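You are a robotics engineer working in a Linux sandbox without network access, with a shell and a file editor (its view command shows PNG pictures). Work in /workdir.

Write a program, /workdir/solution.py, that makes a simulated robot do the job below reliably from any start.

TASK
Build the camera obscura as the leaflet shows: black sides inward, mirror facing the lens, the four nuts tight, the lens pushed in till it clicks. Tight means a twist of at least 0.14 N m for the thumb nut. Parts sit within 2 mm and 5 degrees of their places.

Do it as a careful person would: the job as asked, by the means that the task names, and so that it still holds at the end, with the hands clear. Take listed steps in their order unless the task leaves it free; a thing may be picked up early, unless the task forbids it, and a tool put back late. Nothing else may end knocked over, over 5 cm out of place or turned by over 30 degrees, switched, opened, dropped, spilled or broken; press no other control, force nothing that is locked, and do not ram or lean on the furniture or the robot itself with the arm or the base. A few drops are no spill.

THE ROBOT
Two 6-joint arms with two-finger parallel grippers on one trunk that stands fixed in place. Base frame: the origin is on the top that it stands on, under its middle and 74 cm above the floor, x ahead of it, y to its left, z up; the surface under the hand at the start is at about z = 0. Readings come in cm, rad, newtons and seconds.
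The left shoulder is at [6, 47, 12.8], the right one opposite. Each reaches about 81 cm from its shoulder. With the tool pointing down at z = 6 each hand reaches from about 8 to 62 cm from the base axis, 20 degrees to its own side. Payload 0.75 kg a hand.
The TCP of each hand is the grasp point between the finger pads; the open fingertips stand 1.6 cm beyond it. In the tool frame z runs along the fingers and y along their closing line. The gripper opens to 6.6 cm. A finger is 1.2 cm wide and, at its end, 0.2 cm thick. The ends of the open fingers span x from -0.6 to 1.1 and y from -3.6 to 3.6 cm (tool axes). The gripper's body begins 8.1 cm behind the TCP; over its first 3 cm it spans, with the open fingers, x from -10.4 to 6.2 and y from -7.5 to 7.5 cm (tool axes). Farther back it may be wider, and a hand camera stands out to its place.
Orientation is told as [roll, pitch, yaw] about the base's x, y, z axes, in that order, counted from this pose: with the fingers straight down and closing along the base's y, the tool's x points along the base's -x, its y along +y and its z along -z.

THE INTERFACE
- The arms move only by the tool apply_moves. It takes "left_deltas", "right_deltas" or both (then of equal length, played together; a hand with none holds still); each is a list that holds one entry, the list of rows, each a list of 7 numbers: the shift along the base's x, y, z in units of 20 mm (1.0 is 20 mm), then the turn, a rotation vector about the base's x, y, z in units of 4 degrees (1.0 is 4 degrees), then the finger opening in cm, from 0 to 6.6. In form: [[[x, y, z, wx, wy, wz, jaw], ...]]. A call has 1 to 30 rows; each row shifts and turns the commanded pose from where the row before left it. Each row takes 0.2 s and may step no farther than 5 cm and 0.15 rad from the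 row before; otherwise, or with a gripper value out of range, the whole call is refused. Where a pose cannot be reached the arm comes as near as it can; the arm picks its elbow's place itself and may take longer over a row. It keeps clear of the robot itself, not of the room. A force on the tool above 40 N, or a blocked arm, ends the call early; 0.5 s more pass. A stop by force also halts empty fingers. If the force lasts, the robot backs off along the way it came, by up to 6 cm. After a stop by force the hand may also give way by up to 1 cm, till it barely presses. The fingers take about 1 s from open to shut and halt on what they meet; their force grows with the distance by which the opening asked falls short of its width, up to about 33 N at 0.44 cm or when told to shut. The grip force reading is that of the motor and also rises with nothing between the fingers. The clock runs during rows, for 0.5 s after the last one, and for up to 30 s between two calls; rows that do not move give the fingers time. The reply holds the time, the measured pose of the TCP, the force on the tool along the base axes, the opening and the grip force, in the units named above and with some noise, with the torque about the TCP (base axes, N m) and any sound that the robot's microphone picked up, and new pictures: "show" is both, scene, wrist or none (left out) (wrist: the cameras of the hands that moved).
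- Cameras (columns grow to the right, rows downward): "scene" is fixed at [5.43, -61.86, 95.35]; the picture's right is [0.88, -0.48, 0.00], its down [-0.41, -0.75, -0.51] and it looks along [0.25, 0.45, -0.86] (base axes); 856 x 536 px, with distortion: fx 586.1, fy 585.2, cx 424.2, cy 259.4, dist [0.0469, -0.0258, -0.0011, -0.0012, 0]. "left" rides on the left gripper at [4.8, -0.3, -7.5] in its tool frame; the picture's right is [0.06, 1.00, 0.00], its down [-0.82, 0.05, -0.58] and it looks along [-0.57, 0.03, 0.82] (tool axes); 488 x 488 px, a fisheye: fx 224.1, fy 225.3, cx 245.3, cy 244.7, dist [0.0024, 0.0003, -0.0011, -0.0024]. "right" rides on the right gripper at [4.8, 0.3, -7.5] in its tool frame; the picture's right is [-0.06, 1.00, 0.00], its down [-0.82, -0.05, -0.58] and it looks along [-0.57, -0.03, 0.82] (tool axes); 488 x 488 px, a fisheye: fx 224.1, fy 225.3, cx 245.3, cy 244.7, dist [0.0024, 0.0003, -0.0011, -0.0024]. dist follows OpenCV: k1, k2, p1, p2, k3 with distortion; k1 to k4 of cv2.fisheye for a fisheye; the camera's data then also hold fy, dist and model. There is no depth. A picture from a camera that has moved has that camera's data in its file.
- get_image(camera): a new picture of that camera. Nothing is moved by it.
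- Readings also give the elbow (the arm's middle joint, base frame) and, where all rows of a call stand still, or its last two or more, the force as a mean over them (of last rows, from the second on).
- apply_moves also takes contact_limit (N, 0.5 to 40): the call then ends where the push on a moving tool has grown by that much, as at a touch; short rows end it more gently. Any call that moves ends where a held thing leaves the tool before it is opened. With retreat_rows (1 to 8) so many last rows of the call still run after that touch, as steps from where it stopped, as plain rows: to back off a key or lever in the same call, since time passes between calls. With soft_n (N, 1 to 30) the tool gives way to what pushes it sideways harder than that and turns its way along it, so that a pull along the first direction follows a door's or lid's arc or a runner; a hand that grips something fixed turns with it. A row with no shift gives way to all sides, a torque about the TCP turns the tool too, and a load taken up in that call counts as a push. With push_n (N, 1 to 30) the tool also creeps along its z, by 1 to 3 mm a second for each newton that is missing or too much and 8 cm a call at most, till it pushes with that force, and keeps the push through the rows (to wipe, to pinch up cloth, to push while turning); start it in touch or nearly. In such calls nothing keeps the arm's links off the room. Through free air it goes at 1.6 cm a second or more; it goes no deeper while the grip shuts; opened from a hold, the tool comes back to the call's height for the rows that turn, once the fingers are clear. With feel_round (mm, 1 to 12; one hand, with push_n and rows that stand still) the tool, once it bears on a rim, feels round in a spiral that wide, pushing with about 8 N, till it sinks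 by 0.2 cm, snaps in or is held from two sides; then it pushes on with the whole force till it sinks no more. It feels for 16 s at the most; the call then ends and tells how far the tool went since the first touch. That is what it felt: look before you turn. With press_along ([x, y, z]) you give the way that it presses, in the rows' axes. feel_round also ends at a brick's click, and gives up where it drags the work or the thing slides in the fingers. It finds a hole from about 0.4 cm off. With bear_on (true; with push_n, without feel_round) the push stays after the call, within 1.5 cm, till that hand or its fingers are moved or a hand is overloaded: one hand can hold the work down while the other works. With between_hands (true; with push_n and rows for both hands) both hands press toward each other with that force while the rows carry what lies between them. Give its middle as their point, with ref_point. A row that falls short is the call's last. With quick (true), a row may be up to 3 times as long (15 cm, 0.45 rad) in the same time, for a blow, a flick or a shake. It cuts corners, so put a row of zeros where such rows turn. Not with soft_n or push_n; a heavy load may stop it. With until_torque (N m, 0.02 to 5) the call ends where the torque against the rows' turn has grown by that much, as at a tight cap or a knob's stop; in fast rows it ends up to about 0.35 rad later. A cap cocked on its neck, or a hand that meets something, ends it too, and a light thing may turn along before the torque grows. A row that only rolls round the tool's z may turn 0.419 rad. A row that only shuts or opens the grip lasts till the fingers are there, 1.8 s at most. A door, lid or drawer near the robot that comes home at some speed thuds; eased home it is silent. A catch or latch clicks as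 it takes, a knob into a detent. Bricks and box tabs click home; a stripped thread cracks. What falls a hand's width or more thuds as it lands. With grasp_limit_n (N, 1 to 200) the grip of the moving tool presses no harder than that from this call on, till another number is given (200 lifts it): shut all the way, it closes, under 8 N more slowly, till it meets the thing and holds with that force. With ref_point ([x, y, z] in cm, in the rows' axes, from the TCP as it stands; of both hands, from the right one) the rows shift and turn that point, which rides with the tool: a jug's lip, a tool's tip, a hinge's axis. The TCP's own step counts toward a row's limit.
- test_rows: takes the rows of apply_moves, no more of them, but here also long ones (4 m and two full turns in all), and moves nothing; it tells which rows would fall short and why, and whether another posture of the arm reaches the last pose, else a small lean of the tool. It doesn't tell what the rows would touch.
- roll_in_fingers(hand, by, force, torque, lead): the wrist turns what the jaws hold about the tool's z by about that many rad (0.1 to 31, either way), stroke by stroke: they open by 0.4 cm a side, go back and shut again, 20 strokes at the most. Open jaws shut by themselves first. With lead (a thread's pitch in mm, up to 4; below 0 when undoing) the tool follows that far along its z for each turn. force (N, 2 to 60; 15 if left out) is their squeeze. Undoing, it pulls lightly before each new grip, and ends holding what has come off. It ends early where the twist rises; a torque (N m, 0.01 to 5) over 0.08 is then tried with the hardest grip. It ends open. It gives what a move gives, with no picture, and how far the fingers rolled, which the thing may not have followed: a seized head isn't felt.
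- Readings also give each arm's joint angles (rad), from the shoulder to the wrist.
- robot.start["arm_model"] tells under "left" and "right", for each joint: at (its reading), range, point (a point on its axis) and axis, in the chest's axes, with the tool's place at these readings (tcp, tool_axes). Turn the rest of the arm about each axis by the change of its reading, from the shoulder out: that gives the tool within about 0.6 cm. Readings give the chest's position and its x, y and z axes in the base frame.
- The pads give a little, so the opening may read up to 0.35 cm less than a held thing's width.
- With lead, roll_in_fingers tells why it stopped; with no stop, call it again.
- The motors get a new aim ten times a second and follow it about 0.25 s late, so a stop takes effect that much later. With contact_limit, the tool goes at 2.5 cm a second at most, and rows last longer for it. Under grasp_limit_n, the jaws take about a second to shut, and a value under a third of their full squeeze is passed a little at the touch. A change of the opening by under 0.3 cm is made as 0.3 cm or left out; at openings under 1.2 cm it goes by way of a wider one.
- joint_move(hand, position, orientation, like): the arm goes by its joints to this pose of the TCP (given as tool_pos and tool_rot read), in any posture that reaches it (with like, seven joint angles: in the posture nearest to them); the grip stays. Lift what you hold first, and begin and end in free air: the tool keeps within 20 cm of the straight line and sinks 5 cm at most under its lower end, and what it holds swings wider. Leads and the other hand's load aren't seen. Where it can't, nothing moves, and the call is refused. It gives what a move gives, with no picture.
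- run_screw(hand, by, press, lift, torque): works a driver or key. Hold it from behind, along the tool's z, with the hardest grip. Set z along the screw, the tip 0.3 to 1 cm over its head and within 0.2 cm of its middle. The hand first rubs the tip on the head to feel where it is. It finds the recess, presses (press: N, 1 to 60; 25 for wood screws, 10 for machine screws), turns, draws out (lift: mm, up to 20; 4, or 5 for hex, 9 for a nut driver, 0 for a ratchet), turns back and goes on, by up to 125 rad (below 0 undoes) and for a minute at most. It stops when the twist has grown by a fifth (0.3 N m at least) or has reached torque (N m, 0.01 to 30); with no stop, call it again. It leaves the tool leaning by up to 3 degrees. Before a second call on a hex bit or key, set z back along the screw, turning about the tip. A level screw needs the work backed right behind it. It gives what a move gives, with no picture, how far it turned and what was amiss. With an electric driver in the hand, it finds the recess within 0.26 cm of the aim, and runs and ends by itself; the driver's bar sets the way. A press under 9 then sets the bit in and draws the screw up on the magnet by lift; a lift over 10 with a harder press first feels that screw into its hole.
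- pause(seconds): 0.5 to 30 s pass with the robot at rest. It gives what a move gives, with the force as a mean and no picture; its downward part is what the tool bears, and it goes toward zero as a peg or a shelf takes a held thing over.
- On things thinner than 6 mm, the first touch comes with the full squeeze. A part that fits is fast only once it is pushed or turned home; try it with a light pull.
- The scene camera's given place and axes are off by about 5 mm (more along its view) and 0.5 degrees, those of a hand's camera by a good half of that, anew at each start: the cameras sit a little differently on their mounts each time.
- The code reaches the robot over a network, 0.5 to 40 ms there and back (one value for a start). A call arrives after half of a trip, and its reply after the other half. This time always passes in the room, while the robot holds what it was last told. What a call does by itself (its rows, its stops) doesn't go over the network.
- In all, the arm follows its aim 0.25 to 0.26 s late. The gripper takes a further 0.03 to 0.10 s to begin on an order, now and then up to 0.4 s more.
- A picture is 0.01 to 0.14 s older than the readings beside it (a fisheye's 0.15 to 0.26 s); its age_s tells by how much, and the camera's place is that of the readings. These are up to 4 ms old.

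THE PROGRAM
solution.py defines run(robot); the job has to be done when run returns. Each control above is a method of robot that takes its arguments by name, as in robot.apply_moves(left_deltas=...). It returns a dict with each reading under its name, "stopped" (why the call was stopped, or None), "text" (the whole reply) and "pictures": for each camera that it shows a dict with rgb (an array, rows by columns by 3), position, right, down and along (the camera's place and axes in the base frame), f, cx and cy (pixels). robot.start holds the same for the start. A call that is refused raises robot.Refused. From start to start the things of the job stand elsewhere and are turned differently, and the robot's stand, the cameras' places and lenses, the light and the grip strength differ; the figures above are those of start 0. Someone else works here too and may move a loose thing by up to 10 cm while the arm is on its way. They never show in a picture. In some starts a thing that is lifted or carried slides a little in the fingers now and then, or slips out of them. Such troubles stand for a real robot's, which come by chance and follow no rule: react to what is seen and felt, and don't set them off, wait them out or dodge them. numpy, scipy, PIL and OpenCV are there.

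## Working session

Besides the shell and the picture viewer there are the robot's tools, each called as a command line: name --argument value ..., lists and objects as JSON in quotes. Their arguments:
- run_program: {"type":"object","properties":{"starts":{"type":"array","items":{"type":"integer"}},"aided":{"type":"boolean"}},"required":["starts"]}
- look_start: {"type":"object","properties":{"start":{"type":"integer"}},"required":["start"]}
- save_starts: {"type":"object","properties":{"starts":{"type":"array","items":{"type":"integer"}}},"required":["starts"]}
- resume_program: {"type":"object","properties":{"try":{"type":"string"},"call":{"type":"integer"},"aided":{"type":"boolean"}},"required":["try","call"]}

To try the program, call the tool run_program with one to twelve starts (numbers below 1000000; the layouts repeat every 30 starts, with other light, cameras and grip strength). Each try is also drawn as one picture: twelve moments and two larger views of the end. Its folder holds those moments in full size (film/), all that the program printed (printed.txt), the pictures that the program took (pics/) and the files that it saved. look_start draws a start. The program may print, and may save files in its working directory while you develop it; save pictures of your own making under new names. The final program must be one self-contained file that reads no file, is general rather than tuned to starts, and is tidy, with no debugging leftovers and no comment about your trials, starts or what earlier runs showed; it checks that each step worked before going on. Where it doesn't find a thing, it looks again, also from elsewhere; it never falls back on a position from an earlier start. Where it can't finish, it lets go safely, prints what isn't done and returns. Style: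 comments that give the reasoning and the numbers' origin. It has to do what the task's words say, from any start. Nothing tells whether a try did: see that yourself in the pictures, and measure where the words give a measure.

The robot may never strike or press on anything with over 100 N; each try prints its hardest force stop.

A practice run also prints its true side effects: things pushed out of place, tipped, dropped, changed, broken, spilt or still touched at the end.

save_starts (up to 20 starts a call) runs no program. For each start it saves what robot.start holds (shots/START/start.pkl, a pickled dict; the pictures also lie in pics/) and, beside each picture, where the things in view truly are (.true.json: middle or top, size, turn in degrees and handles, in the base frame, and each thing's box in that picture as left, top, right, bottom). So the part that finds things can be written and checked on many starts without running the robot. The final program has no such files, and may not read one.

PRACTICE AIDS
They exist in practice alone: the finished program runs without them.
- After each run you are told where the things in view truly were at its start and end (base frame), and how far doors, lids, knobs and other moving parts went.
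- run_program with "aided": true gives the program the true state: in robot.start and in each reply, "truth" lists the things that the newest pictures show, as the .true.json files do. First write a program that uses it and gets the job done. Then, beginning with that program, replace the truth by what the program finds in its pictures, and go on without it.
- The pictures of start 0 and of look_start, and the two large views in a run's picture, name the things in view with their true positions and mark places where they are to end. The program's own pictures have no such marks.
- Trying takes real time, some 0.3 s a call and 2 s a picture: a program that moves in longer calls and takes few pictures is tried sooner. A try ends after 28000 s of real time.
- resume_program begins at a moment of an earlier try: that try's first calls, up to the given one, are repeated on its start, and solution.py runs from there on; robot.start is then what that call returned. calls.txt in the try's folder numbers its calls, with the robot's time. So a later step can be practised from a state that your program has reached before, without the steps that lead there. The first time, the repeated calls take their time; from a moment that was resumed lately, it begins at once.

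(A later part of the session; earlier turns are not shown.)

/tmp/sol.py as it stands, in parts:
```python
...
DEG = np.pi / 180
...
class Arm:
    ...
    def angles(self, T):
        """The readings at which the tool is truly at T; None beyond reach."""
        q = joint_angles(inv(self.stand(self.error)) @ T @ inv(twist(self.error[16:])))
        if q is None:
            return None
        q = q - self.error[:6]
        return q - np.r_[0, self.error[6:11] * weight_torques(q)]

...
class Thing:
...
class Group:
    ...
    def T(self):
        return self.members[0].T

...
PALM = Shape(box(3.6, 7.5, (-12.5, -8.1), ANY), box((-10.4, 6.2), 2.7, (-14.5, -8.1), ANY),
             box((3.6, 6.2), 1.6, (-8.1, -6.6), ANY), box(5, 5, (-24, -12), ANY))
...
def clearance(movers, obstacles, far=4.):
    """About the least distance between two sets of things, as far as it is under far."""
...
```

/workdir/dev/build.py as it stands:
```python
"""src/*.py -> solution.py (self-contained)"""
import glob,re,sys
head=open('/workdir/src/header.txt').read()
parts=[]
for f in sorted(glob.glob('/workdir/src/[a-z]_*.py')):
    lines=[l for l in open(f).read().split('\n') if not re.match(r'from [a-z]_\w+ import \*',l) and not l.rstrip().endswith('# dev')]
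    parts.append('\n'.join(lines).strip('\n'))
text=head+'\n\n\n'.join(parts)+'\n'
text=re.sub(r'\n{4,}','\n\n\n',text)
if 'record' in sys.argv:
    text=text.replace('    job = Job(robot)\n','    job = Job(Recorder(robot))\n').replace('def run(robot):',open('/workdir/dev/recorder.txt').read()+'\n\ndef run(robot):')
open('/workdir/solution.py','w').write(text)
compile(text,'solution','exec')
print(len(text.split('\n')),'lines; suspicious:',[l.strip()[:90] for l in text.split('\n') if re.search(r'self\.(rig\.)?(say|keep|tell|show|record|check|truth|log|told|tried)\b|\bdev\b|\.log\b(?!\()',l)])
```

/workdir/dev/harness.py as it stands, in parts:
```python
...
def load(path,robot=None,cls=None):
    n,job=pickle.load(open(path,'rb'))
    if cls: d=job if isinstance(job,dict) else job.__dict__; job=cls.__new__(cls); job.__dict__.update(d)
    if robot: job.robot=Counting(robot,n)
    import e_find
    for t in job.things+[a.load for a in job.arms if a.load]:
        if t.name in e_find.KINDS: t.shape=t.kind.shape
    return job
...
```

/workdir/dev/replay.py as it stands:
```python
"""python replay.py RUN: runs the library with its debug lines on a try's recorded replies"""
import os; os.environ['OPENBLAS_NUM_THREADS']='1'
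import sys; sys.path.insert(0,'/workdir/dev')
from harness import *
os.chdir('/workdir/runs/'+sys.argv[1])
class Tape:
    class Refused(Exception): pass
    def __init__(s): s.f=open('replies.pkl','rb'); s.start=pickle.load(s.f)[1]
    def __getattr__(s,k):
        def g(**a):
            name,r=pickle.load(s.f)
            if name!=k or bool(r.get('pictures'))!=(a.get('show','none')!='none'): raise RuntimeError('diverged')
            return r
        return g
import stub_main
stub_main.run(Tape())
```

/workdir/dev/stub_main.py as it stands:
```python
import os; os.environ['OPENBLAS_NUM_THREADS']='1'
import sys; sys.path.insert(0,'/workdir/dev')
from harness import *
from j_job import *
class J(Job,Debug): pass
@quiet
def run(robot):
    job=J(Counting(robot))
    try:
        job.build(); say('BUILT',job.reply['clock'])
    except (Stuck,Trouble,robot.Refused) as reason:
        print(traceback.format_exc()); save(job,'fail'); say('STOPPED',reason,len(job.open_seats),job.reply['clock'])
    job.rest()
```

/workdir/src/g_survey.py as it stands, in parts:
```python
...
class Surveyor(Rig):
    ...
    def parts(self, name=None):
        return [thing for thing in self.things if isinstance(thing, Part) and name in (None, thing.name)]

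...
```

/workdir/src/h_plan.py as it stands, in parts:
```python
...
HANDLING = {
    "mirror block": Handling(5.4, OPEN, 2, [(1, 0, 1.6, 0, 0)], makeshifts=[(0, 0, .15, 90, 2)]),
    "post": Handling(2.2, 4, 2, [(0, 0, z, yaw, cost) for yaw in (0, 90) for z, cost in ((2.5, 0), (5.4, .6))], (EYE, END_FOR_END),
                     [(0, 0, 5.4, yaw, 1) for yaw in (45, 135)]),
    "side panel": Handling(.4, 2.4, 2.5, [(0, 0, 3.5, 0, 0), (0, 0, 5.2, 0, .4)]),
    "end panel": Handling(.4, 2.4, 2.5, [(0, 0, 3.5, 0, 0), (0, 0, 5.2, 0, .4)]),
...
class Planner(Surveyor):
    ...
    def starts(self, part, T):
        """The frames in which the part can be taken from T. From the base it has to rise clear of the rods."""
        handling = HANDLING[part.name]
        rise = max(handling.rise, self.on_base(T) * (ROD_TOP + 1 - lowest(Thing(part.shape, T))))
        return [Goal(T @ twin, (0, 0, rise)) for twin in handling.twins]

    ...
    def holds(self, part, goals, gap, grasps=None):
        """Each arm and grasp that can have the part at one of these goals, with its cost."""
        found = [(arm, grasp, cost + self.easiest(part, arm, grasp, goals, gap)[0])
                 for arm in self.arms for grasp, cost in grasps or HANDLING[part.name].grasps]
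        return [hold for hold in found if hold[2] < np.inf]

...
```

run_program --starts '[1022,1025,1027,1029,1031,1032,1035,1037,1040,1042,1045,1049]' --aided false

```text
start 1022: the program ran to its end; ended at 2169 s after 1225 calls; force stops 0; side effects: none; picture: runs/066_start1022/film.png
truly, at the start (base frame, cm): camera base middle [31.6, -0.6, 5.5], turned -163.0 degrees; mirror block middle [20.6, -39.8, 3.1], turned -53.0 degrees; grooved post middle [53.1, 25.7, 4.0], turned -163.0 degrees; grooved post middle [43.9, 35.6, 4.0], turned 27.0 degrees; grooved post middle [14.2, 20.7, 4.0], turned 140.0 degrees; grooved post middle [22.1, 36.7, 4.0], turned -49.0 degrees; side panel middle [23.0, 26.2, 4.6], turned -114.0 degrees; side panel middle [41.4, 20.7, 4.6], turned -84.0 degrees; end panel middle [34.1, 30.0, 4.6], turned -92.0 degrees; lens board middle [11.5, 28.6, 4.6], turned -78.0 degrees; top plate middle [27.8, -23.2, 1.4], turned 15.0 degrees; frosted screen middle [32.7, -43.6, 0.7], turned -59.0 degrees; viewing hood middle [48.5, -26.8, 2.8], turned -11.0 degrees; thumb nut middle [48.9, 19.1, 0.6], turned -149.0 degrees; thumb nut middle [51.2, 8.0, 0.6], turned -35.0 degrees; thumb nut middle [32.8, 14.8, 0.6], turned 29.0 degrees
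truly, at the end (base frame, cm): camera base middle [20.3, 2.4, 5.5], turned -130.0 degrees; mirror block middle [19.0, 1.0, 4.9], turned -130.0 degrees; grooved post middle [21.7, 10.7, 5.4], turned -129.0 degrees; grooved post middle [12.4, -0.3, 5.4], turned -40.0 degrees; grooved post middle [18.9, -5.9, 5.4], turned 48.0 degrees; grooved post middle [28.3, 5.1, 5.4], turned 138.0 degrees; side panel middle [23.6, -0.4, 5.6], turned 50.0 degrees; end panel middle [15.7, -3.0, 5.6], turned -40.0 degrees; lens board middle [25.3, 8.3, 5.6], turned 140.0 degrees; top plate middle [20.2, 2.4, 10.8], turned -130.0 degrees; frosted screen middle [32.7, -43.6, 0.7], turned -59.0 degrees; viewing hood middle [48.5, -26.8, 2.8], turned -11.0 degrees; thumb nut middle [28.3, 5.1, 10.8], turned -132.0 degrees; thumb nut middle [20.0, 14.3, 1.0], turned 162.0 degrees; thumb nut middle [12.4, -0.2, 10.8], turned 67.0 degrees; thumb nut middle [19.0, -5.8, 10.8], turned 61.0 degrees
Setback: the nut is lost
Setback: the nut is lost
Setback: the nut is lost
Stopped: there is no way to bring the nut to its seat - not fitted: nut, screen, hood, lens

start 1025: the program ran to its end; ended at 2209 s after 1196 calls; force stops 1, the hardest at 40 N; side effects: none; picture: runs/066_start1025/film.png
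truly, at the start (base frame, cm): camera base middle [29.6, 13.7, 5.5], turned -87.0 degrees; mirror block middle [14.7, -25.6, 3.1], turned -61.0 degrees; grooved post middle [17.1, 10.6, 4.0], turned -107.0 degrees; grooved post middle [52.3, 33.6, 4.0], turned 150.0 degrees; grooved post middle [21.7, 51.6, 4.0], turned -136.0 degrees; grooved post middle [7.0, 29.9, 1.1], turned -148.0 degrees; side panel middle [14.7, 27.4, 4.6], turned -108.0 degrees; side panel middle [39.1, 31.6, 4.6], turned -78.0 degrees; end panel middle [29.7, 34.1, 4.6], turned -109.0 degrees; lens board middle [24.7, 44.4, 4.6], turned -99.0 degrees; top plate middle [26.2, -12.7, 1.4], turned -11.0 degrees; frosted screen middle [42.3, -24.1, 0.7], turned 179.0 degrees; viewing hood middle [67.5, -24.9, 2.8], turned -65.0 degrees; thumb nut middle [47.2, 21.6, 0.6], turned 15.0 degrees; thumb nut middle [50.1, -4.1, 0.6], turned 56.0 degrees; thumb nut middle [61.0, 38.7, 0.6], turned -28.0 degrees
truly, at the end (base frame, cm): camera base middle [29.3, 13.6, 5.5], turned -93.0 degrees; grooved post middle [24.7, 6.6, 5.4], turned -3.0 degrees; grooved post middle [25.3, 20.9, 5.4], turned -93.0 degrees; grooved post middle [34.0, 20.6, 5.4], turned 177.0 degrees; grooved post middle [33.3, 6.2, 5.4], turned 177.0 degrees; side panel middle [25.0, 13.8, 5.6], turned -93.0 degrees; end panel middle [28.9, 6.5, 5.6], turned -2.0 degrees; lens board middle [29.7, 21.2, 5.6], turned 178.0 degrees; top plate middle [29.3, 13.5, 10.8], turned -93.0 degrees; frosted screen middle [29.2, 11.5, 10.9], turned -3.0 degrees; viewing hood middle [29.2, 11.6, 12.9], turned -93.0 degrees; thumb nut middle [25.4, 21.0, 10.8], turned 59.0 degrees; thumb nut middle [33.3, 6.2, 10.8], turned 94.0 degrees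; thumb nut middle [33.9, 20.6, 10.8], turned 81.0 degrees; thumb nut middle [24.7, 6.6, 10.8], turned -66.0 degrees; lens barrel middle [40.9, 45.3, 2.4], turned 123.0 degrees
Setback: the nut is lost
Setback: the lens does not go into its seat
Setback: no clear way for the left arm
Setback: no clear way for the left arm
Setback: no clear way for the left arm
Setback: no clear way for the left arm
Setback: no clear way for the left arm
Setback: no clear way for the left arm
Setback: no clear way for the left arm
Setback: no clear way for the left arm
Setback: no clear way for the left arm
Setback: no clear way for the left arm
Stopped: too many setbacks - not fitted: lens
While clearing the hands: no clear way for the left arm

start 1027: the program ran to its end; ended at 445 s after 264 calls; force stops 0; side effects: none; picture: runs/066_start1027/film.png
truly, at the start (base frame, cm): camera base middle [29.7, -13.6, 5.5], turned -16.0 degrees; mirror block middle [20.9, -49.6, 3.1], turned -101.0 degrees; grooved post middle [46.4, 2.0, 4.0], turned 130.0 degrees; grooved post middle [33.6, 1.2, 4.0], turned 165.0 degrees; grooved post middle [47.1, 38.0, 4.0], turned 45.0 degrees; grooved post middle [47.9, 22.2, 4.0], turned -39.0 degrees; side panel middle [15.9, 8.4, 4.6], turned -70.0 degrees; side panel middle [33.4, 12.8, 4.6], turned -111.0 degrees; end panel middle [25.0, 26.4, 4.6], turned -88.0 degrees; lens board middle [12.2, 20.6, 4.6], turned -90.0 degrees; top plate middle [22.2, -33.3, 1.4], turned 179.0 degrees; frosted screen middle [55.8, -43.3, 0.7], turned -101.0 degrees; viewing hood middle [39.8, -36.1, 2.8], turned 116.0 degrees; thumb nut middle [10.9, -6.9, 0.6], turned 87.0 degrees; thumb nut middle [39.1, 3.8, 0.6], turned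 -91.0 degrees; thumb nut middle [41.3, 14.9, 0.6], turned -145.0 degrees
truly, at the end (base frame, cm): camera base middle [20.6, -6.1, 5.5], turned 35.0 degrees; mirror block middle [20.9, -49.6, 3.1], turned -101.0 degrees; grooved post middle [46.4, 2.0, 4.0], turned 130.0 degrees; grooved post middle [33.6, 1.2, 4.0], turned 165.0 degrees; grooved post middle [47.1, 38.0, 4.0], turned 45.0 degrees; grooved post middle [47.9, 22.2, 4.0], turned -39.0 degrees; side panel middle [15.9, 8.4, 4.6], turned -70.0 degrees; side panel middle [33.4, 12.8, 4.6], turned -111.0 degrees; end panel middle [25.0, 26.4, 4.6], turned -88.0 degrees; lens board middle [12.2, 20.6, 4.6], turned -90.0 degrees; top plate middle [22.2, -33.3, 1.4], turned 179.0 degrees; frosted screen middle [55.8, -43.3, 0.7], turned -101.0 degrees; viewing hood middle [39.8, -36.1, 2.8], turned 116.0 degrees; thumb nut middle [-2.7, -24.1, 0.6], turned 81.0 degrees; thumb nut middle [39.1, 3.8, 0.6], turned -91.0 degrees; thumb nut middle [41.3, 14.9, 0.6], turned -145.0 degrees
Setback: the hand does not get to the mirror block
Setback: the right arm was stopped on its way
Setback: the hand does not get to the mirror block
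Setback: the hand does not get to the mirror block
Setback: the hand does not get to the mirror block
Setback: the right arm was stopped on its way
Setback: the right arm was stopped on its way
Setback: the hand does not get to the mirror block
Setback: the hand does not get to the mirror block
Setback: the hand does not get to the mirror block
Setback: the hand does not get to the mirror block
Setback: the right arm was stopped on its way
Stopped: too many setbacks - not fitted: mirror block, post, post, post, post, side panel, side panel, end panel, lens board, top plate, nut, nut, nut, nut, screen, hood, lens

start 1029: the program ran to its end; ended at 883 s after 408 calls; force stops 0; side effects: none; picture: runs/066_start1029/film.png
truly, at the start (base frame, cm): camera base middle [35.0, -13.0, 5.5], turned -13.0 degrees; mirror block middle [25.2, -53.4, 3.1], turned -67.0 degrees; grooved post middle [41.6, 7.4, 4.0], turned -27.0 degrees; grooved post middle [38.2, 37.8, 4.0], turned 64.0 degrees; grooved post middle [42.8, 28.3, 4.0], turned 82.0 degrees; grooved post middle [39.7, -0.6, 4.0], turned 19.0 degrees; side panel middle [15.0, 3.2, 4.6], turned -83.0 degrees; side panel middle [29.4, 9.3, 4.6], turned -67.0 degrees; end panel middle [32.9, 26.4, 4.6], turned -111.0 degrees; lens board middle [11.4, 27.9, 4.6], turned -77.0 degrees; top plate middle [23.4, -33.7, 1.4], turned 45.0 degrees; frosted screen middle [67.7, -44.6, 0.7], turned 36.0 degrees; viewing hood middle [44.4, -39.2, 2.8], turned 49.0 degrees; thumb nut middle [43.8, 13.0, 0.6], turned 2.0 degrees; thumb nut middle [12.2, -7.3, 0.6], turned -3.0 degrees; thumb nut middle [50.0, -21.0, 0.6], turned -157.0 degrees
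truly, at the end (base frame, cm): camera base middle [23.4, -9.4, 5.5], turned -154.0 degrees; mirror block middle [21.7, -10.3, 4.9], turned -154.0 degrees; grooved post middle [15.1, -8.8, 5.4], turned -63.0 degrees; grooved post middle [31.8, -10.1, 5.4], turned 116.0 degrees; grooved post middle [28.0, -2.4, 5.4], turned -154.0 degrees; grooved post middle [18.9, -16.5, 5.4], turned 25.0 degrees; side panel middle [25.4, -13.3, 5.6], turned 26.0 degrees; side panel middle [21.5, -5.6, 5.6], turned -154.0 degrees; end panel middle [17.0, -12.6, 5.6], turned -64.0 degrees; lens board middle [11.4, 27.9, 4.6], turned -77.0 degrees; top plate middle [23.4, -33.7, 1.4], turned 45.0 degrees; frosted screen middle [67.7, -44.6, 0.7], turned 36.0 degrees; viewing hood middle [44.4, -39.2, 2.8], turned 49.0 degrees; thumb nut middle [43.8, 13.0, 0.6], turned 2.0 degrees; thumb nut middle [-2.3, -24.1, 0.6], turned -40.0 degrees; thumb nut middle [50.0, -21.0, 0.6], turned -157.0 degrees
Stopped: there is no way to bring the lens board to its seat - not fitted: lens board, top plate, nut, nut, nut, nut, screen, hood, lens

start 1031: the program ran to its end; ended at 1822 s after 951 calls; force stops 0; side effects: none; picture: runs/066_start1031/film.png
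truly, at the start (base frame, cm): camera base middle [25.6, 3.8, 5.5], turned -9.0 degrees; mirror block middle [18.1, -28.9, 3.1], turned -91.0 degrees; grooved post middle [47.3, 5.7, 4.0], turned -33.0 degrees; grooved post middle [47.2, 30.7, 4.0], turned -141.0 degrees; grooved post middle [8.3, 9.7, 4.0], turned 28.0 degrees; grooved post middle [11.2, 26.6, 4.0], turned -64.0 degrees; side panel middle [25.8, 25.3, 4.6], turned -97.0 degrees; side panel middle [35.2, 22.6, 4.6], turned -82.0 degrees; end panel middle [37.2, 37.6, 4.6], turned -81.0 degrees; lens board middle [20.4, 37.7, 4.6], turned -102.0 degrees; top plate middle [33.5, -25.9, 1.4], turned -177.0 degrees; frosted screen middle [44.7, -40.0, 0.7], turned 22.0 degrees; viewing hood middle [48.3, -7.8, 2.8], turned -98.0 degrees; thumb nut middle [44.9, -17.2, 0.6], turned -105.0 degrees; thumb nut middle [13.3, -15.7, 0.6], turned -120.0 degrees; thumb nut middle [24.2, -12.7, 0.6], turned -24.0 degrees
truly, at the end (base frame, cm): camera base middle [19.2, 3.2, 5.5], turned -32.0 degrees; grooved post middle [15.5, 10.7, 5.4], turned -122.0 degrees; grooved post middle [27.6, 3.0, 5.4], turned 148.0 degrees; grooved post middle [10.9, 3.3, 5.4], turned -30.0 degrees; side panel middle [21.5, 6.9, 5.6], turned 148.0 degrees; lens board middle [12.7, 7.3, 5.6], turned -122.0 degrees; top plate middle [19.3, 3.2, 10.8], turned -32.0 degrees; frosted screen middle [21.0, 2.1, 10.9], turned -32.0 degrees; viewing hood middle [21.0, 2.1, 12.9], turned -32.0 degrees; thumb nut middle [23.1, -4.3, 10.8], turned 84.0 degrees; thumb nut middle [10.8, 3.4, 10.8], turned 119.0 degrees; thumb nut middle [27.6, 3.0, 10.8], turned -104.0 degrees; thumb nut middle [15.5, 10.6, 10.8], turned 20.0 degrees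; lens barrel middle [11.1, 8.3, 5.6], turned 61.0 degrees; slotted holder middle [37.3, 37.6, 1.1], turned -81.0 degrees; slotted holder middle [21.2, 37.6, 1.1], turned -102.0 degrees
Setback: the nut is lost
The camera obscura is built.

start 1032: the program ran to its end; ended at 1846 s after 983 calls; force stops 0; side effects: none; picture: runs/066_start1032/film.png
truly, at the start (base frame, cm): camera base middle [25.2, -5.9, 5.5], turned -78.0 degrees; mirror block middle [27.7, -47.7, 3.1], turned -73.0 degrees; grooved post middle [37.1, 1.3, 4.0], turned -100.0 degrees; grooved post middle [44.8, 23.4, 4.0], turned -30.0 degrees; grooved post middle [22.5, 42.1, 4.0], turned -7.0 degrees; grooved post middle [39.0, 29.1, 4.0], turned 87.0 degrees; side panel middle [20.5, 13.2, 4.6], turned -120.0 degrees; side panel middle [34.3, 15.7, 4.6], turned -90.0 degrees; end panel middle [24.7, 34.6, 4.6], turned -86.0 degrees; lens board middle [8.6, 19.6, 4.6], turned -108.0 degrees; top plate middle [22.9, -28.0, 1.4], turned 95.0 degrees; frosted screen middle [-1.8, -32.6, 0.7], turned 177.0 degrees; viewing hood middle [41.5, -21.2, 2.8], turned 55.0 degrees; thumb nut middle [27.8, 20.4, 0.6], turned -120.0 degrees; thumb nut middle [47.6, -35.4, 0.6], turned -128.0 degrees; thumb nut middle [8.3, -9.7, 0.6], turned 155.0 degrees
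truly, at the end (base frame, cm): camera base middle [19.6, -3.0, 5.5], turned 11.0 degrees; grooved post middle [13.4, -8.7, 5.4], turned 11.0 degrees; grooved post middle [25.8, 2.6, 5.4], turned -169.0 degrees; grooved post middle [27.5, -5.9, 5.4], turned 102.0 degrees; grooved post middle [11.7, -0.2, 5.4], turned -79.0 degrees; side panel middle [20.5, -7.3, 5.6], turned 11.0 degrees; side panel middle [18.8, 1.2, 5.6], turned -169.0 degrees; lens board middle [12.1, -4.6, 5.6], turned -79.0 degrees; top plate middle [19.5, -3.0, 10.8], turned 11.0 degrees; frosted screen middle [21.5, -2.6, 10.9], turned 11.0 degrees; viewing hood middle [21.6, -2.6, 12.9], turned 11.0 degrees; thumb nut middle [25.9, 2.6, 10.8], turned -67.0 degrees; thumb nut middle [13.4, -8.6, 10.8], turned 112.0 degrees; thumb nut middle [27.5, -5.8, 10.8], turned 22.0 degrees; thumb nut middle [11.7, -0.2, 10.8], turned 164.0 degrees; lens barrel middle [10.2, -5.0, 5.6], turned -80.0 degrees
The camera obscura is built.

start 1035: the program ran to its end; ended at 1996 s after 1043 calls; force stops 0; side effects: none; picture: runs/066_start1035/film.png
truly, at the start (base frame, cm): camera base middle [38.2, -10.9, 5.5], turned -84.0 degrees; mirror block middle [22.0, -42.5, 3.1], turned -111.0 degrees; grooved post middle [47.1, 6.1, 4.0], turned -177.0 degrees; grooved post middle [51.8, 28.0, 4.0], turned 12.0 degrees; grooved post middle [24.8, -9.2, 4.0], turned 27.0 degrees; grooved post middle [37.1, 39.1, 4.0], turned 125.0 degrees; side panel middle [24.9, 15.1, 4.6], turned -114.0 degrees; side panel middle [36.3, 15.1, 4.6], turned -110.0 degrees; end panel middle [48.2, 20.9, 4.6], turned -76.0 degrees; lens board middle [14.9, 26.4, 4.6], turned -94.0 degrees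; top plate middle [39.4, -33.6, 1.4], turned 56.0 degrees; frosted screen middle [7.9, -22.9, 0.7], turned -96.0 degrees; viewing hood middle [22.0, -19.5, 2.8], turned -31.0 degrees; thumb nut middle [18.6, -3.2, 0.6], turned -63.0 degrees; thumb nut middle [59.0, -33.6, 0.6], turned 106.0 degrees; thumb nut middle [49.2, -10.2, 0.6], turned 34.0 degrees
truly, at the end (base frame, cm): camera base middle [26.4, 1.3, 5.5], turned 3.0 degrees; grooved post middle [19.4, -3.3, 5.4], turned 4.0 degrees; grooved post middle [18.9, 5.3, 5.4], turned -87.0 degrees; grooved post middle [33.4, 6.0, 5.4], turned -177.0 degrees; side panel middle [26.2, 5.6, 5.6], turned -177.0 degrees; lens board middle [18.7, 1.0, 5.6], turned -87.0 degrees; top plate middle [26.3, 1.4, 10.8], turned 3.0 degrees; frosted screen middle [28.4, 1.4, 10.9], turned 93.0 degrees; viewing hood middle [28.4, 1.5, 12.9], turned 3.0 degrees; thumb nut middle [19.0, 5.3, 10.8], turned -35.0 degrees; thumb nut middle [19.4, -3.3, 10.8], turned 123.0 degrees; thumb nut middle [33.7, -2.6, 10.8], turned -157.0 degrees; thumb nut middle [33.3, 6.0, 10.8], turned -134.0 degrees; lens barrel middle [16.8, 0.9, 5.6], turned 94.0 degrees; lens cradle middle [34.8, -49.7, 0.9], turned -114.0 degrees; slotted holder middle [15.4, 26.4, 1.1], turned -94.0 degrees
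Setback: the nut is lost
The camera obscura is built.

start 1037: the program ran to its end; ended at 1195 s after 530 calls; force stops 0; side effects: none; picture: runs/066_start1037/film.png
truly, at the start (base frame, cm): camera base middle [31.7, -8.8, 5.5], turned -93.0 degrees; mirror block middle [31.3, -50.8, 3.1], turned -111.0 degrees; grooved post middle [56.9, 26.4, 4.0], turned 114.0 degrees; grooved post middle [46.2, -7.0, 4.0], turned 127.0 degrees; grooved post middle [32.0, 24.2, 4.0], turned 22.0 degrees; grooved post middle [25.8, 31.1, 4.0], turned 27.0 degrees; side panel middle [26.3, 17.0, 4.6], turned -74.0 degrees; side panel middle [36.6, 11.6, 4.6], turned -78.0 degrees; end panel middle [42.7, 28.5, 4.6], turned -77.0 degrees; lens board middle [11.7, 27.9, 4.6], turned -105.0 degrees; top plate middle [18.5, -30.8, 1.4], turned 61.0 degrees; frosted screen middle [38.8, -60.9, 0.7], turned -100.0 degrees; viewing hood middle [45.1, -26.5, 2.8], turned -141.0 degrees; thumb nut middle [24.5, 5.9, 0.6], turned -135.0 degrees; thumb nut middle [36.4, -28.6, 0.6], turned -47.0 degrees; thumb nut middle [17.1, -10.0, 0.6], turned 157.0 degrees
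truly, at the end (base frame, cm): camera base middle [29.0, 11.3, 7.3], turned -61.0 degrees; mirror block middle [30.0, 9.7, 6.5], turned -61.0 degrees; grooved post middle [21.8, 15.6, 7.3], turned -61.0 degrees; grooved post middle [28.8, 3.1, 5.7], turned 28.0 degrees; grooved post middle [29.3, 19.5, 8.7], turned -152.0 degrees; grooved post middle [36.2, 7.1, 7.1], turned 119.0 degrees; side panel middle [32.7, 13.3, 8.1], turned 119.0 degrees; side panel middle [25.2, 9.3, 6.7], turned -61.0 degrees; end panel middle [32.5, 5.0, 6.6], turned 28.0 degrees; lens board middle [25.3, 17.9, 8.2], turned -152.0 degrees; top plate middle [28.6, 10.3, 12.5], turned -61.0 degrees; frosted screen middle [38.8, -60.9, 0.7], turned -100.0 degrees; viewing hood middle [45.1, -26.5, 2.8], turned -141.0 degrees; thumb nut middle [34.5, 42.9, 0.6], turned 39.0 degrees; thumb nut middle [36.4, -28.6, 0.6], turned -47.0 degrees; thumb nut middle [17.1, -10.0, 0.6], turned 157.0 degrees
Setback: the mirror block is lost
Setback: the base is lost
Setback: the top plate is lost
Stopped: not found: top plate - not fitted: top plate, nut, nut, nut, nut, screen, hood, lens

start 1040: the program ran to its end; ended at 2422 s after 1250 calls; force stops 1, the hardest at 43 N; side effects: none; picture: runs/066_start1040/film.png
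truly, at the start (base frame, cm): camera base middle [34.8, -7.9, 5.5], turned -83.0 degrees; mirror block middle [31.7, -53.5, 3.1], turned -43.0 degrees; grooved post middle [49.0, -19.9, 4.0], turned 35.0 degrees; grooved post middle [41.9, 35.5, 4.0], turned -145.0 degrees; grooved post middle [33.4, 7.8, 4.0], turned 116.0 degrees; grooved post middle [14.4, 30.8, 4.0], turned 82.0 degrees; side panel middle [24.7, 14.2, 4.6], turned -83.0 degrees; side panel middle [42.1, 14.3, 4.6], turned -62.0 degrees; end panel middle [36.2, 28.2, 4.6], turned -66.0 degrees; lens board middle [25.4, 26.0, 4.6], turned -92.0 degrees; top plate middle [20.8, -31.5, 1.4], turned -108.0 degrees; frosted screen middle [53.7, -40.2, 0.7], turned -4.0 degrees; viewing hood middle [41.5, -27.7, 2.8], turned -96.0 degrees; thumb nut middle [47.1, 28.6, 0.6], turned -53.0 degrees; thumb nut middle [14.1, -13.7, 0.6], turned -105.0 degrees; thumb nut middle [21.8, 1.7, 0.6], turned 85.0 degrees
truly, at the end (base frame, cm): camera base middle [21.6, -2.4, 5.5], turned -32.0 degrees; grooved post middle [13.2, -2.3, 5.4], turned -30.0 degrees; grooved post middle [17.7, 5.1, 5.4], turned -122.0 degrees; grooved post middle [30.0, -2.5, 5.4], turned 147.0 degrees; lens board middle [15.0, 1.7, 5.6], turned -122.0 degrees; top plate middle [21.7, -2.4, 10.8], turned -31.0 degrees; frosted screen middle [23.4, -3.4, 10.9], turned -121.0 degrees; viewing hood middle [23.4, -3.4, 12.9], turned -32.0 degrees; thumb nut middle [17.7, 5.1, 10.8], turned 20.0 degrees; thumb nut middle [25.5, -9.8, 10.8], turned -133.0 degrees; thumb nut middle [13.2, -2.3, 10.8], turned 125.0 degrees; thumb nut middle [30.0, -2.5, 10.8], turned 142.0 degrees; lens barrel middle [13.4, 2.6, 5.6], turned 61.0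 degrees; lens cradle middle [45.5, -45.5, 0.9], turned -107.0 degrees; slotted holder middle [36.2, 28.2, 1.1], turned -66.0 degrees; slotted holder middle [25.8, 26.0, 1.1], turned -92.0 degrees
Setback: the screen does not go into its seat
The camera obscura is built.

start 1042: the program ran to its end; ended at 901 s after 400 calls; force stops 1, the hardest at 50 N; side effects: none; picture: runs/066_start1042/film.png
truly, at the start (base frame, cm): camera base middle [15.9, 0.6, 5.5], turned 0.0 degrees; mirror block middle [13.9, -32.3, 3.1], turned -84.0 degrees; grooved post middle [45.7, 40.5, 4.0], turned 173.0 degrees; grooved post middle [30.2, 17.1, 4.0], turned 37.0 degrees; grooved post middle [25.5, 19.2, 4.0], turned -46.0 degrees; grooved post middle [33.5, 12.5, 4.0], turned -161.0 degrees; side panel middle [13.2, 25.8, 4.6], turned -92.0 degrees; side panel middle [27.1, 30.3, 4.6], turned -86.0 degrees; end panel middle [29.0, 42.5, 4.6], turned -100.0 degrees; lens board middle [-1.2, 31.2, 4.6], turned -108.0 degrees; top plate middle [12.8, -16.8, 1.4], turned -86.0 degrees; frosted screen middle [26.0, -14.5, 0.7], turned 113.0 degrees; viewing hood middle [43.0, -28.7, 2.8], turned 121.0 degrees; thumb nut middle [-4.9, 10.2, 0.6], turned 40.0 degrees; thumb nut middle [20.5, 15.3, 0.6], turned -112.0 degrees; thumb nut middle [-1.5, -10.5, 0.6], turned 83.0 degrees
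truly, at the end (base frame, cm): camera base middle [18.1, 3.0, 5.5], turned 34.0 degrees; mirror block middle [19.8, 4.0, 4.9], turned 34.0 degrees; grooved post middle [26.5, 3.5, 5.4], turned 123.0 degrees; grooved post middle [14.5, -4.6, 5.4], turned 35.0 degrees; grooved post middle [9.7, 2.6, 5.4], turned -56.0 degrees; grooved post middle [21.8, 10.6, 5.4], turned -146.0 degrees; side panel middle [15.8, 6.6, 5.6], turned -146.0 degrees; side panel middle [20.6, -0.5, 5.6], turned 34.0 degrees; end panel middle [29.0, 42.5, 4.6], turned -100.0 degrees; lens board middle [0.7, 30.3, 4.6], turned -107.0 degrees; top plate middle [47.8, -49.6, 1.4], turned 0.0 degrees; frosted screen middle [26.0, -14.5, 0.7], turned 113.0 degrees; viewing hood middle [43.0, -28.7, 2.8], turned 121.0 degrees; thumb nut middle [-4.9, 10.2, 0.6], turned 40.0 degrees; thumb nut middle [2.1, 15.9, 0.6], turned -145.0 degrees; thumb nut middle [-1.5, -10.5, 0.6], turned 83.0 degrees
Setback: the end panel is lost
Setback: the end panel is lost
Setback: the end panel is lost
Setback: the end panel is lost
Setback: the end panel is lost
Setback: the end panel is lost
Stopped: too many setbacks - not fitted: end panel, lens board, top plate, nut, nut, nut, nut, screen, hood, lens

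start 1045: the program ran to its end; ended at 1204 s after 512 calls; force stops 0; side effects: none; picture: runs/066_start1045/film.png
truly, at the start (base frame, cm): camera base middle [31.2, -0.5, 5.5], turned -88.0 degrees; mirror block middle [22.3, -36.9, 3.1], turned -44.0 degrees; grooved post middle [52.9, 29.6, 4.0], turned 5.0 degrees; grooved post middle [40.9, 46.8, 4.0], turned 90.0 degrees; grooved post middle [42.1, 20.7, 4.0], turned 86.0 degrees; grooved post middle [45.3, 27.7, 4.0], turned 121.0 degrees; side panel middle [12.6, 13.2, 4.6], turned -67.0 degrees; side panel middle [23.4, 25.7, 4.6], turned -78.0 degrees; end panel middle [31.3, 35.6, 4.6], turned -62.0 degrees; lens board middle [12.4, 31.8, 4.6], turned -116.0 degrees; top plate middle [15.3, -22.5, 1.4], turned 4.0 degrees; frosted screen middle [44.7, -25.5, 0.7], turned 76.0 degrees; viewing hood middle [35.8, -21.9, 2.8], turned 176.0 degrees; thumb nut middle [48.5, 0.1, 0.6], turned 68.0 degrees; thumb nut middle [28.6, 16.3, 0.6], turned 28.0 degrees; thumb nut middle [13.5, 3.7, 0.6], turned 26.0 degrees
truly, at the end (base frame, cm): camera base middle [26.7, 2.6, 5.5], turned -106.0 degrees; mirror block middle [26.2, 0.7, 4.9], turned -106.0 degrees; grooved post middle [20.6, -3.2, 5.4], turned -17.0 degrees; grooved post middle [24.5, 10.7, 5.4], turned -106.0 degrees; grooved post middle [32.7, 8.4, 5.4], turned 164.0 degrees; grooved post middle [28.8, -5.6, 5.4], turned 74.0 degrees; side panel middle [30.8, 1.5, 5.6], turned 75.0 degrees; side panel middle [22.6, 3.8, 5.6], turned -106.0 degrees; end panel middle [35.6, 38.2, 1.3], turned -53.0 degrees; lens board middle [12.4, 31.8, 4.6], turned -116.0 degrees; top plate middle [15.3, -22.5, 1.4],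 turned 4.0 degrees; frosted screen middle [44.7, -25.5, 0.7], turned 76.0 degrees; viewing hood middle [35.8, -21.9, 2.8], turned 176.0 degrees; thumb nut middle [48.5, 0.1, 0.6], turned 68.0 degrees; thumb nut middle [-1.2, 15.6, 0.6], turned -141.0 degrees; thumb nut middle [13.5, 3.7, 0.6], turned 26.0 degrees
Setback: the end panel does not go into its seat
Setback: the end panel is lost
Setback: the end panel is lost
Stopped: not found: end panel - not fitted: end panel, lens board, top plate, nut, nut, nut, nut, screen, hood, lens

start 1049: the program ran to its end; ended at 1979 s after 1057 calls; force stops 0; side effects: none; picture: runs/066_start1049/film.png
truly, at the start (base frame, cm): camera base middle [34.3, -9.7, 5.5], turned -102.0 degrees; mirror block middle [22.9, -47.6, 3.1], turned -80.0 degrees; grooved post middle [47.5, 13.7, 4.0], turned 71.0 degrees; grooved post middle [31.9, 27.4, 4.0], turned -115.0 degrees; grooved post middle [24.8, 31.9, 4.0], turned -36.0 degrees; grooved post middle [39.6, 33.1, 4.0], turned 37.0 degrees; side panel middle [24.4, 13.0, 4.6], turned -103.0 degrees; side panel middle [40.1, 13.7, 4.6], turned -57.0 degrees; end panel middle [48.8, 28.9, 4.6], turned -93.0 degrees; lens board middle [17.4, 29.3, 4.6], turned -96.0 degrees; top plate middle [30.8, -31.3, 1.4], turned 99.0 degrees; frosted screen middle [37.5, -50.2, 0.7], turned -91.0 degrees; viewing hood middle [12.0, -9.7, 2.8], turned 168.0 degrees; thumb nut middle [51.8, -1.0, 0.6], turned 59.0 degrees; thumb nut middle [46.2, -1.2, 0.6], turned -64.0 degrees; thumb nut middle [46.9, -25.2, 0.6], turned 48.0 degrees
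truly, at the end (base frame, cm): camera base middle [22.4, -8.3, 5.5], turned -175.0 degrees; grooved post middle [15.6, -13.3, 5.4], turned 5.0 degrees; grooved post middle [14.8, -4.7, 5.4], turned -85.0 degrees; grooved post middle [30.0, -11.9, 5.4], turned 96.0 degrees; grooved post middle [29.1, -3.3, 5.4], turned -175.0 degrees; side panel middle [22.8, -12.6, 5.6], turned 5.0 degrees; side panel middle [21.9, -4.1, 5.6], turned -175.0 degrees; lens board middle [30.0, -7.6, 5.6], turned 96.0 degrees; top plate middle [22.4, -8.3, 10.8], turned -174.0 degrees; frosted screen middle [20.4, -8.5, 10.9], turned -84.0 degrees; viewing hood middle [20.5, -8.5, 12.9], turned -174.0 degrees; thumb nut middle [29.1, -3.4, 10.8], turned -116.0 degrees; thumb nut middle [14.8, -4.8, 10.8], turned -77.0 degrees; thumb nut middle [15.6, -13.3, 10.8], turned -81.0 degrees; thumb nut middle [30.0, -12.0, 10.8], turned -34.0 degrees; lens barrel middle [31.9, -7.4, 5.6], turned -84.0 degrees
Setback: the nut is lost
The camera obscura is built.
```

```bash
cd /workdir/dev; ls -la ../runs/066_start1027/ | head; (for s in 1027 1042 1037 1022; do python replay.py 066_start$s > /tmp/r$s.txt 2>&1; done &  for s in 1029 1045 1025; do python replay.py 066_start$s > /tmp/r$s.txt 2>&1; done) > /dev/null 2>&1 & sleep 1; echo started
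```

```text
total 54400
drwxr-xr-x   4 agent agent     4096 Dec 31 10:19 .
drwxr-xr-x 194 agent agent     4096 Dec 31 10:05 ..
-rw-r--r--   1 agent agent     6202 Jan  1  1970 calls.txt
drwxr-xr-x   2 agent agent     4096 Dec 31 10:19 film
-rw-r--r--   1 agent agent  1404145 Jan  1  1970 film.png
drwxr-xr-x   2 agent agent     4096 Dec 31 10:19 pics
-rw-r--r--   1 agent agent      768 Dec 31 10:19 printed.txt
-rw-r--r--   1 agent agent 54119270 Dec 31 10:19 replies.pkl
-rw-r--r--   1 agent agent   146045 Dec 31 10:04 solution.py
started
```

```bash
cd /workdir; python dev/build.py; cp solution.py backup/tidy_066.py; sleep 45; grep -v "^site" runs/066_start1027/log.txt | tail -32 | cut -c1-260; echo ======; grep "^site\|^drag" runs/066_start1029/log.txt | cut -c1-230 | tail -14
```

```text
2677 lines; suspicious: []
seek 0 33 missing ['end pa'] []
seek 0 33 missing [] []
[survey] call 25 t=103 cpu=41
  take nut right cost 2.5 lean 0 relay
    27 nut 0.72 mm [ 0.6 -0.3  0. ] deg [-0.   0.   0.2]
   bare 0.07 of 109
    30 nut 0.68 mm [0.1 0.4 0.4] deg [ 0. -0.  0.]
   bare 0.06 of 156
    35 nut 0.55 mm [-0.5 -0.1  0.7] deg [-0.  -0.   0.1]
   bare 0.04 of 271
    35 at grasp off mm [-0.3 -0.5 -0.4] deg [ 0.4  0.  -0.2] Fz -0.9 gap 3.81
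    36 shut off mm [-0.5 -0.5 -0.4] deg [ 0.5  0.1 -0.3] Fz -0.4 gap 1.96
relay nut r [ -2. -24.   1.] #44
    46 base 0.87 0.87 0.87 mm [-0.5 -0.   0.3] deg [0. 0. 0.]
    49 base 0.71 mm [0.2 0.1 0.9] deg [ 0.  0. -0.]
    56 dragged off mm [-4.1  2.3  3.4] deg [-0.6  1.2  0.7] Fz -8.5 gap 6.09
drag r 11 gap 6.09 want [-5.    3.   49.74] miss None #57
======
site (24 -9 -163) far 40 rough 22 exact 39 clear nut mi:r0/0/91 po:r0/15/101 po:l2/15/51 po:l2/15/51 po:r2/30/82 si:r0/0/83 si:r2/30/82 en:l2/30/55 le:l3/30/54 to:r0/0/69 nu:r1/0/97 nu:r1/0/81 nu:r1/0/72 nu:l* nu:r1/0/53 sc:r3/30/
drag r 11 gap 6.24 want [ -4.     2.   -59.69] miss None #52
drag r 11 gap 6.09 want [ -6.     1.   -39.79] miss None #68
drag r 8 gap 6.26 want [ -1.     1.   -59.69] miss None #83
```

```bash
cd /workdir; sleep 20; tail -42 runs/066_start1027/log.txt | cut -c1-200; echo ======; grep "^drag" runs/066_start1029/log.txt | tail -2; tail -5 runs/066_start1029/log.txt | cut -c1-160; cat /tmp/r1027.txt | tail -2 | cut -c1-200
```

```text
  take mirror block right cost 14.0 lean 30 
   238 mirror 0.88 mm [ 0.1 -0.7 -0.6] deg [ 0. -0.  0.]
   bare 0.34 of 1322
   stop: None ["right hand out of reach, approached as far as the arm can: row 1 (row 1: the arm would meet the robot's body; short by 0.4 cm and 0.0 rad)"]
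   stop: None ["right hand out of reach, approached as far as the arm can: row 1 (row 1: the arm would meet the robot's body; short by 1.0 cm and 0.0 rad)"]
   stop: None ["right hand out of reach, approached as far as the arm can: row 1 (row 1: the arm would meet the robot's body; short by 1.0 cm and 0.0 rad)"]
   stop: None ["right hand out of reach, approached as far as the arm can: row 1 (row 1: the arm would meet the robot's body; short by 1.1 cm and 0.0 rad)"]
   stop: None ["right hand out of reach, approached as far as the arm can: row 1 (row 1: the arm would meet the robot's body; short by 1.0 cm and 0.0 rad)"]
   stop: None ["right hand out of reach, approached as far as the arm can: row 1 (row 1: the arm would meet the robot's body; short by 1.0 cm and 0.0 rad)"]
   stop: None ["right hand out of reach, approached as far as the arm can: row 1 (row 1: the arm would meet the robot's body; short by 1.0 cm and 0.0 rad)"]
   stop: None ["right hand out of reach, approached as far as the arm can: row 1 (row 1: the arm would meet the robot's body; short by 1.0 cm and 0.0 rad)"]
   247 mirror 0.90 mm [0.1 0.3 0.5] deg [-0. -0.  0.]
   bare 0.35 of 1546
   stop: None ["right hand out of reach, approached as far as the arm can: row 1 (row 1: the arm would meet the robot's body; short by 1.2 cm and 0.0 rad)"]
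   stop: None ["right hand out of reach, approached as far as the arm can: row 1 (row 1: the arm would meet the robot's body; short by 1.3 cm and 0.0 rad)"]
   stop: None ["right hand out of reach, approached as far as the arm can: row 1 (row 1: the arm would meet the robot's body; short by 1.2 cm and 0.0 rad)"]
   stop: None ["right hand out of reach, approached as far as the arm can: row 1 (row 1: the arm would meet the robot's body; short by 1.2 cm and 0.0 rad)"]
   stop: None ["right hand out of reach, approached as far as the arm can: row 1 (row 1: the arm would meet the robot's body; short by 1.3 cm and 0.0 rad)"]
   stop: None ["right hand out of reach, approached as far as the arm can: row 1 (row 1: the arm would meet the robot's body; short by 1.3 cm and 0.0 rad)"]
   stop: None ["right hand out of reach, approached as far as the arm can: row 1 (row 1: the arm would meet the robot's body; short by 1.2 cm and 0.0 rad)"]
   stop: None ["right hand out of reach, approached as far as the arm can: row 1 (row 1: the arm would meet the robot's body; short by 1.3 cm and 0.0 rad)"]
Setback: the hand does not get to the mirror block
TROUBLE the hand does not get to the mirror block #255
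  take mirror block right cost 14.6 lean 0 
   stop: None ["right hand out of reach, approached as far as the arm can: row 3 (row 3: the arm would meet the robot's body; short by 1.2 cm and 0.0 rad)"]
   stop: None ["right hand out of reach, approached as far as the arm can: row 1 (row 1: the arm would meet the robot's body; short by 1.2 cm and 0.017 rad)"]
   stop: None ["right hand out of reach, approached as far as the arm can: row 1 (row 1: the arm would meet the robot's body; short by 1.3 cm and 0.017 rad)"]
Setback: the right arm was stopped on its way
TROUBLE the right arm was stopped on its way #261
Traceback (most recent call last):
  File "/workdir/dev/stub_main.py", line 10, in run
    job.build(); say('BUILT',job.reply['clock'])
    ~~~~~~~~~^^
  File "/workdir/src/j_job.py", line 318, in build
    self.open_seats.remove(self.persist(lambda: self.carry_out(*self.next_carry(seats)), seats))
                           ~~~~~~~~~~~~^^^^^^^^^^^^^^^^^^^^^^^^^^^^^^^^^^^^^^^^^^^^^^^^^^^^^^^^
  File "/workdir/src/j_job.py", line 308, in persist
    raise Stuck("too many setbacks")
f_rig.Stuck: too many setbacks

[fail] call 261 t=442 cpu=72
STOPPED too many setbacks 17 441.6
======
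drag r 11 gap 6.09 want [ -6.     1.   -39.79] miss None #68
drag r 8 gap 6.26 want [ -1.     1.   -59.69] miss None #83
   305 build 0.67 mm [ 0.2 -0.1 -0.3] deg [ 0. -0. -0.]
   305 side p 0.83 0.84 mm [ 0.9 -1.1 -1. ] deg [-0.6 -0.3 -0.1]
 ?0.83 [ 0  1 -1] [1 0 0] ?
  take side panel right cost 1.9 lean 30 
   309 side p 0.71 mm [-0.  -1.6  0.2] deg [ 0. -0. -0.]
TROUBLE the right arm was stopped on its way #261
STOPPED too many setbacks 17 441.6
```

```bash
cd /workdir; grep "take mirror" runs/066_start1027/log.txt | tr '\n' ';' | sed 's/  take mirror block//g'; cat > dev/t66.py <<'E'
from t41 import *
job=load('/workdir/runs/066_start1027/fail.pkl',None,J)
p=job.parts('mirror block')[0]; h=HANDLING[p.name]
print([(a.name[0],round(float(v))) for (a,g),v in job.grudges.items()])
foot=[t for t in job.fixed if t.name=='foot']
for name,gs in(('usual',h.grasps),('makeshift',h.makeshifts)):
    for a,g,c in job.holds(p,job.starts(p,p.T),h.opening,gs):
        print(name,a.name,'lean %.0f cost %.1f grudge %.0f foot %.1f'%(np.arccos(-g[2,2])/DEG,c,job.grudges[a,g.tobytes()],clearance([Thing(PALM,p.T@g)],foot,9)), a.angles(p.T@g).round(1))
E
cd dev; OPENBLAS_NUM_THREADS=1 timeout 40 python t66.py; tail -30 ../runs/066_start1042/log.txt | cut -c1-170
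```

```text
 right cost 10.1 lean 45 relay; right cost 11.9 lean 45 relay; right cost 12.3 lean 45 relay; right cost 11.4 lean 45 relay; right cost 13.2 lean 45 relay; right cost 13.0 lean 0 ; right cost 13.0 lean 0 ; right cost 13.3 lean 15 ; right cost 12.9 lean 15 ; right cost 13.9 lean 30 ; right cost 14.0 lean 30 ; right cost 14.6 lean 0 ;[('r', 4), ('r', 4), ('r', 2), ('r', 2), ('r', 4), ('r', 2), ('r', 2), ('r', 2), ('r', 2)]
usual right lean 0 cost 12.6 grudge 2 foot 0.8 [-0.2 -0.5  2.7 -0.   0.9  1.6]
usual right lean 15 cost 12.7 grudge 0 foot 0.8 [-0.6 -0.4  2.7  0.3  0.9  1. ]
usual right lean 15 cost 12.7 grudge 2 foot 0.8 [ 0.1 -0.4  2.7 -0.3  0.9  2.1]
usual right lean 30 cost 11.1 grudge 0 foot 1.1 [-0.8 -0.2  2.7  0.5  1.1  0.6]
usual right lean 30 cost 12.4 grudge 2 foot 0.9 [ 0.4 -0.2  2.7 -0.5  1.1  2.5]
usual right lean 45 cost 6.9 grudge 4 foot 2.0 [-1.   0.   2.6  0.6  1.2  0.4]
usual right lean 45 cost 9.2 grudge 2 foot 1.5 [ 0.5 -0.   2.6 -0.6  1.2  2.7]
usual right lean 60 cost 10.9 grudge 0 foot 1.6 [ 0.7  0.2  2.6 -0.6  1.4  2.9]
usual right lean 0 cost 12.6 grudge 4 foot 0.8 [-0.2 -0.4  2.7 -0.   0.9 -1.6]
usual right lean 15 cost 12.6 grudge 2 foot 0.8 [ 0.1 -0.4  2.7 -0.3  0.9 -1. ]
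usual right lean 15 cost 12.7 grudge 0 foot 0.8 [-0.6 -0.4  2.7  0.3  1.  -2.1]
usual right lean 30 cost 12.4 grudge 2 foot 0.9 [ 0.4 -0.2  2.7 -0.5  1.1 -0.6]
usual right lean 30 cost 10.8 grudge 0 foot 1.1 [-0.8 -0.2  2.7  0.5  1.1 -2.5]
usual right lean 45 cost 6.5 grudge 4 foot 2.1 [-1.  -0.   2.6  0.6  1.2 -2.7]
usual right lean 60 cost 8.5 grudge 0 foot 2.1 [-1.1  0.2  2.5  0.6  1.4 -2.9]
makeshift right lean 50 cost 9.0 grudge 0 foot 1.8 [ 0.6  0.   2.6 -0.6  1.3  2.8]
makeshift right lean 50 cost 5.3 grudge 0 foot 2.4 [-1.   0.1  2.6  0.6  1.3 -2.8]
makeshift right lean 0 cost 6.2 grudge 0 foot 2.1 [-0.2 -0.4  2.7 -0.   0.8  0. ]
makeshift right lean 15 cost 2.1 grudge 0 foot 4.3 [-0.2 -0.2  2.6 -0.   1.   0. ]
makeshift right lean 30 cost 2.3 grudge 0 foot 6.8 [-0.2  0.   2.4  0.   1.2  0. ]
```

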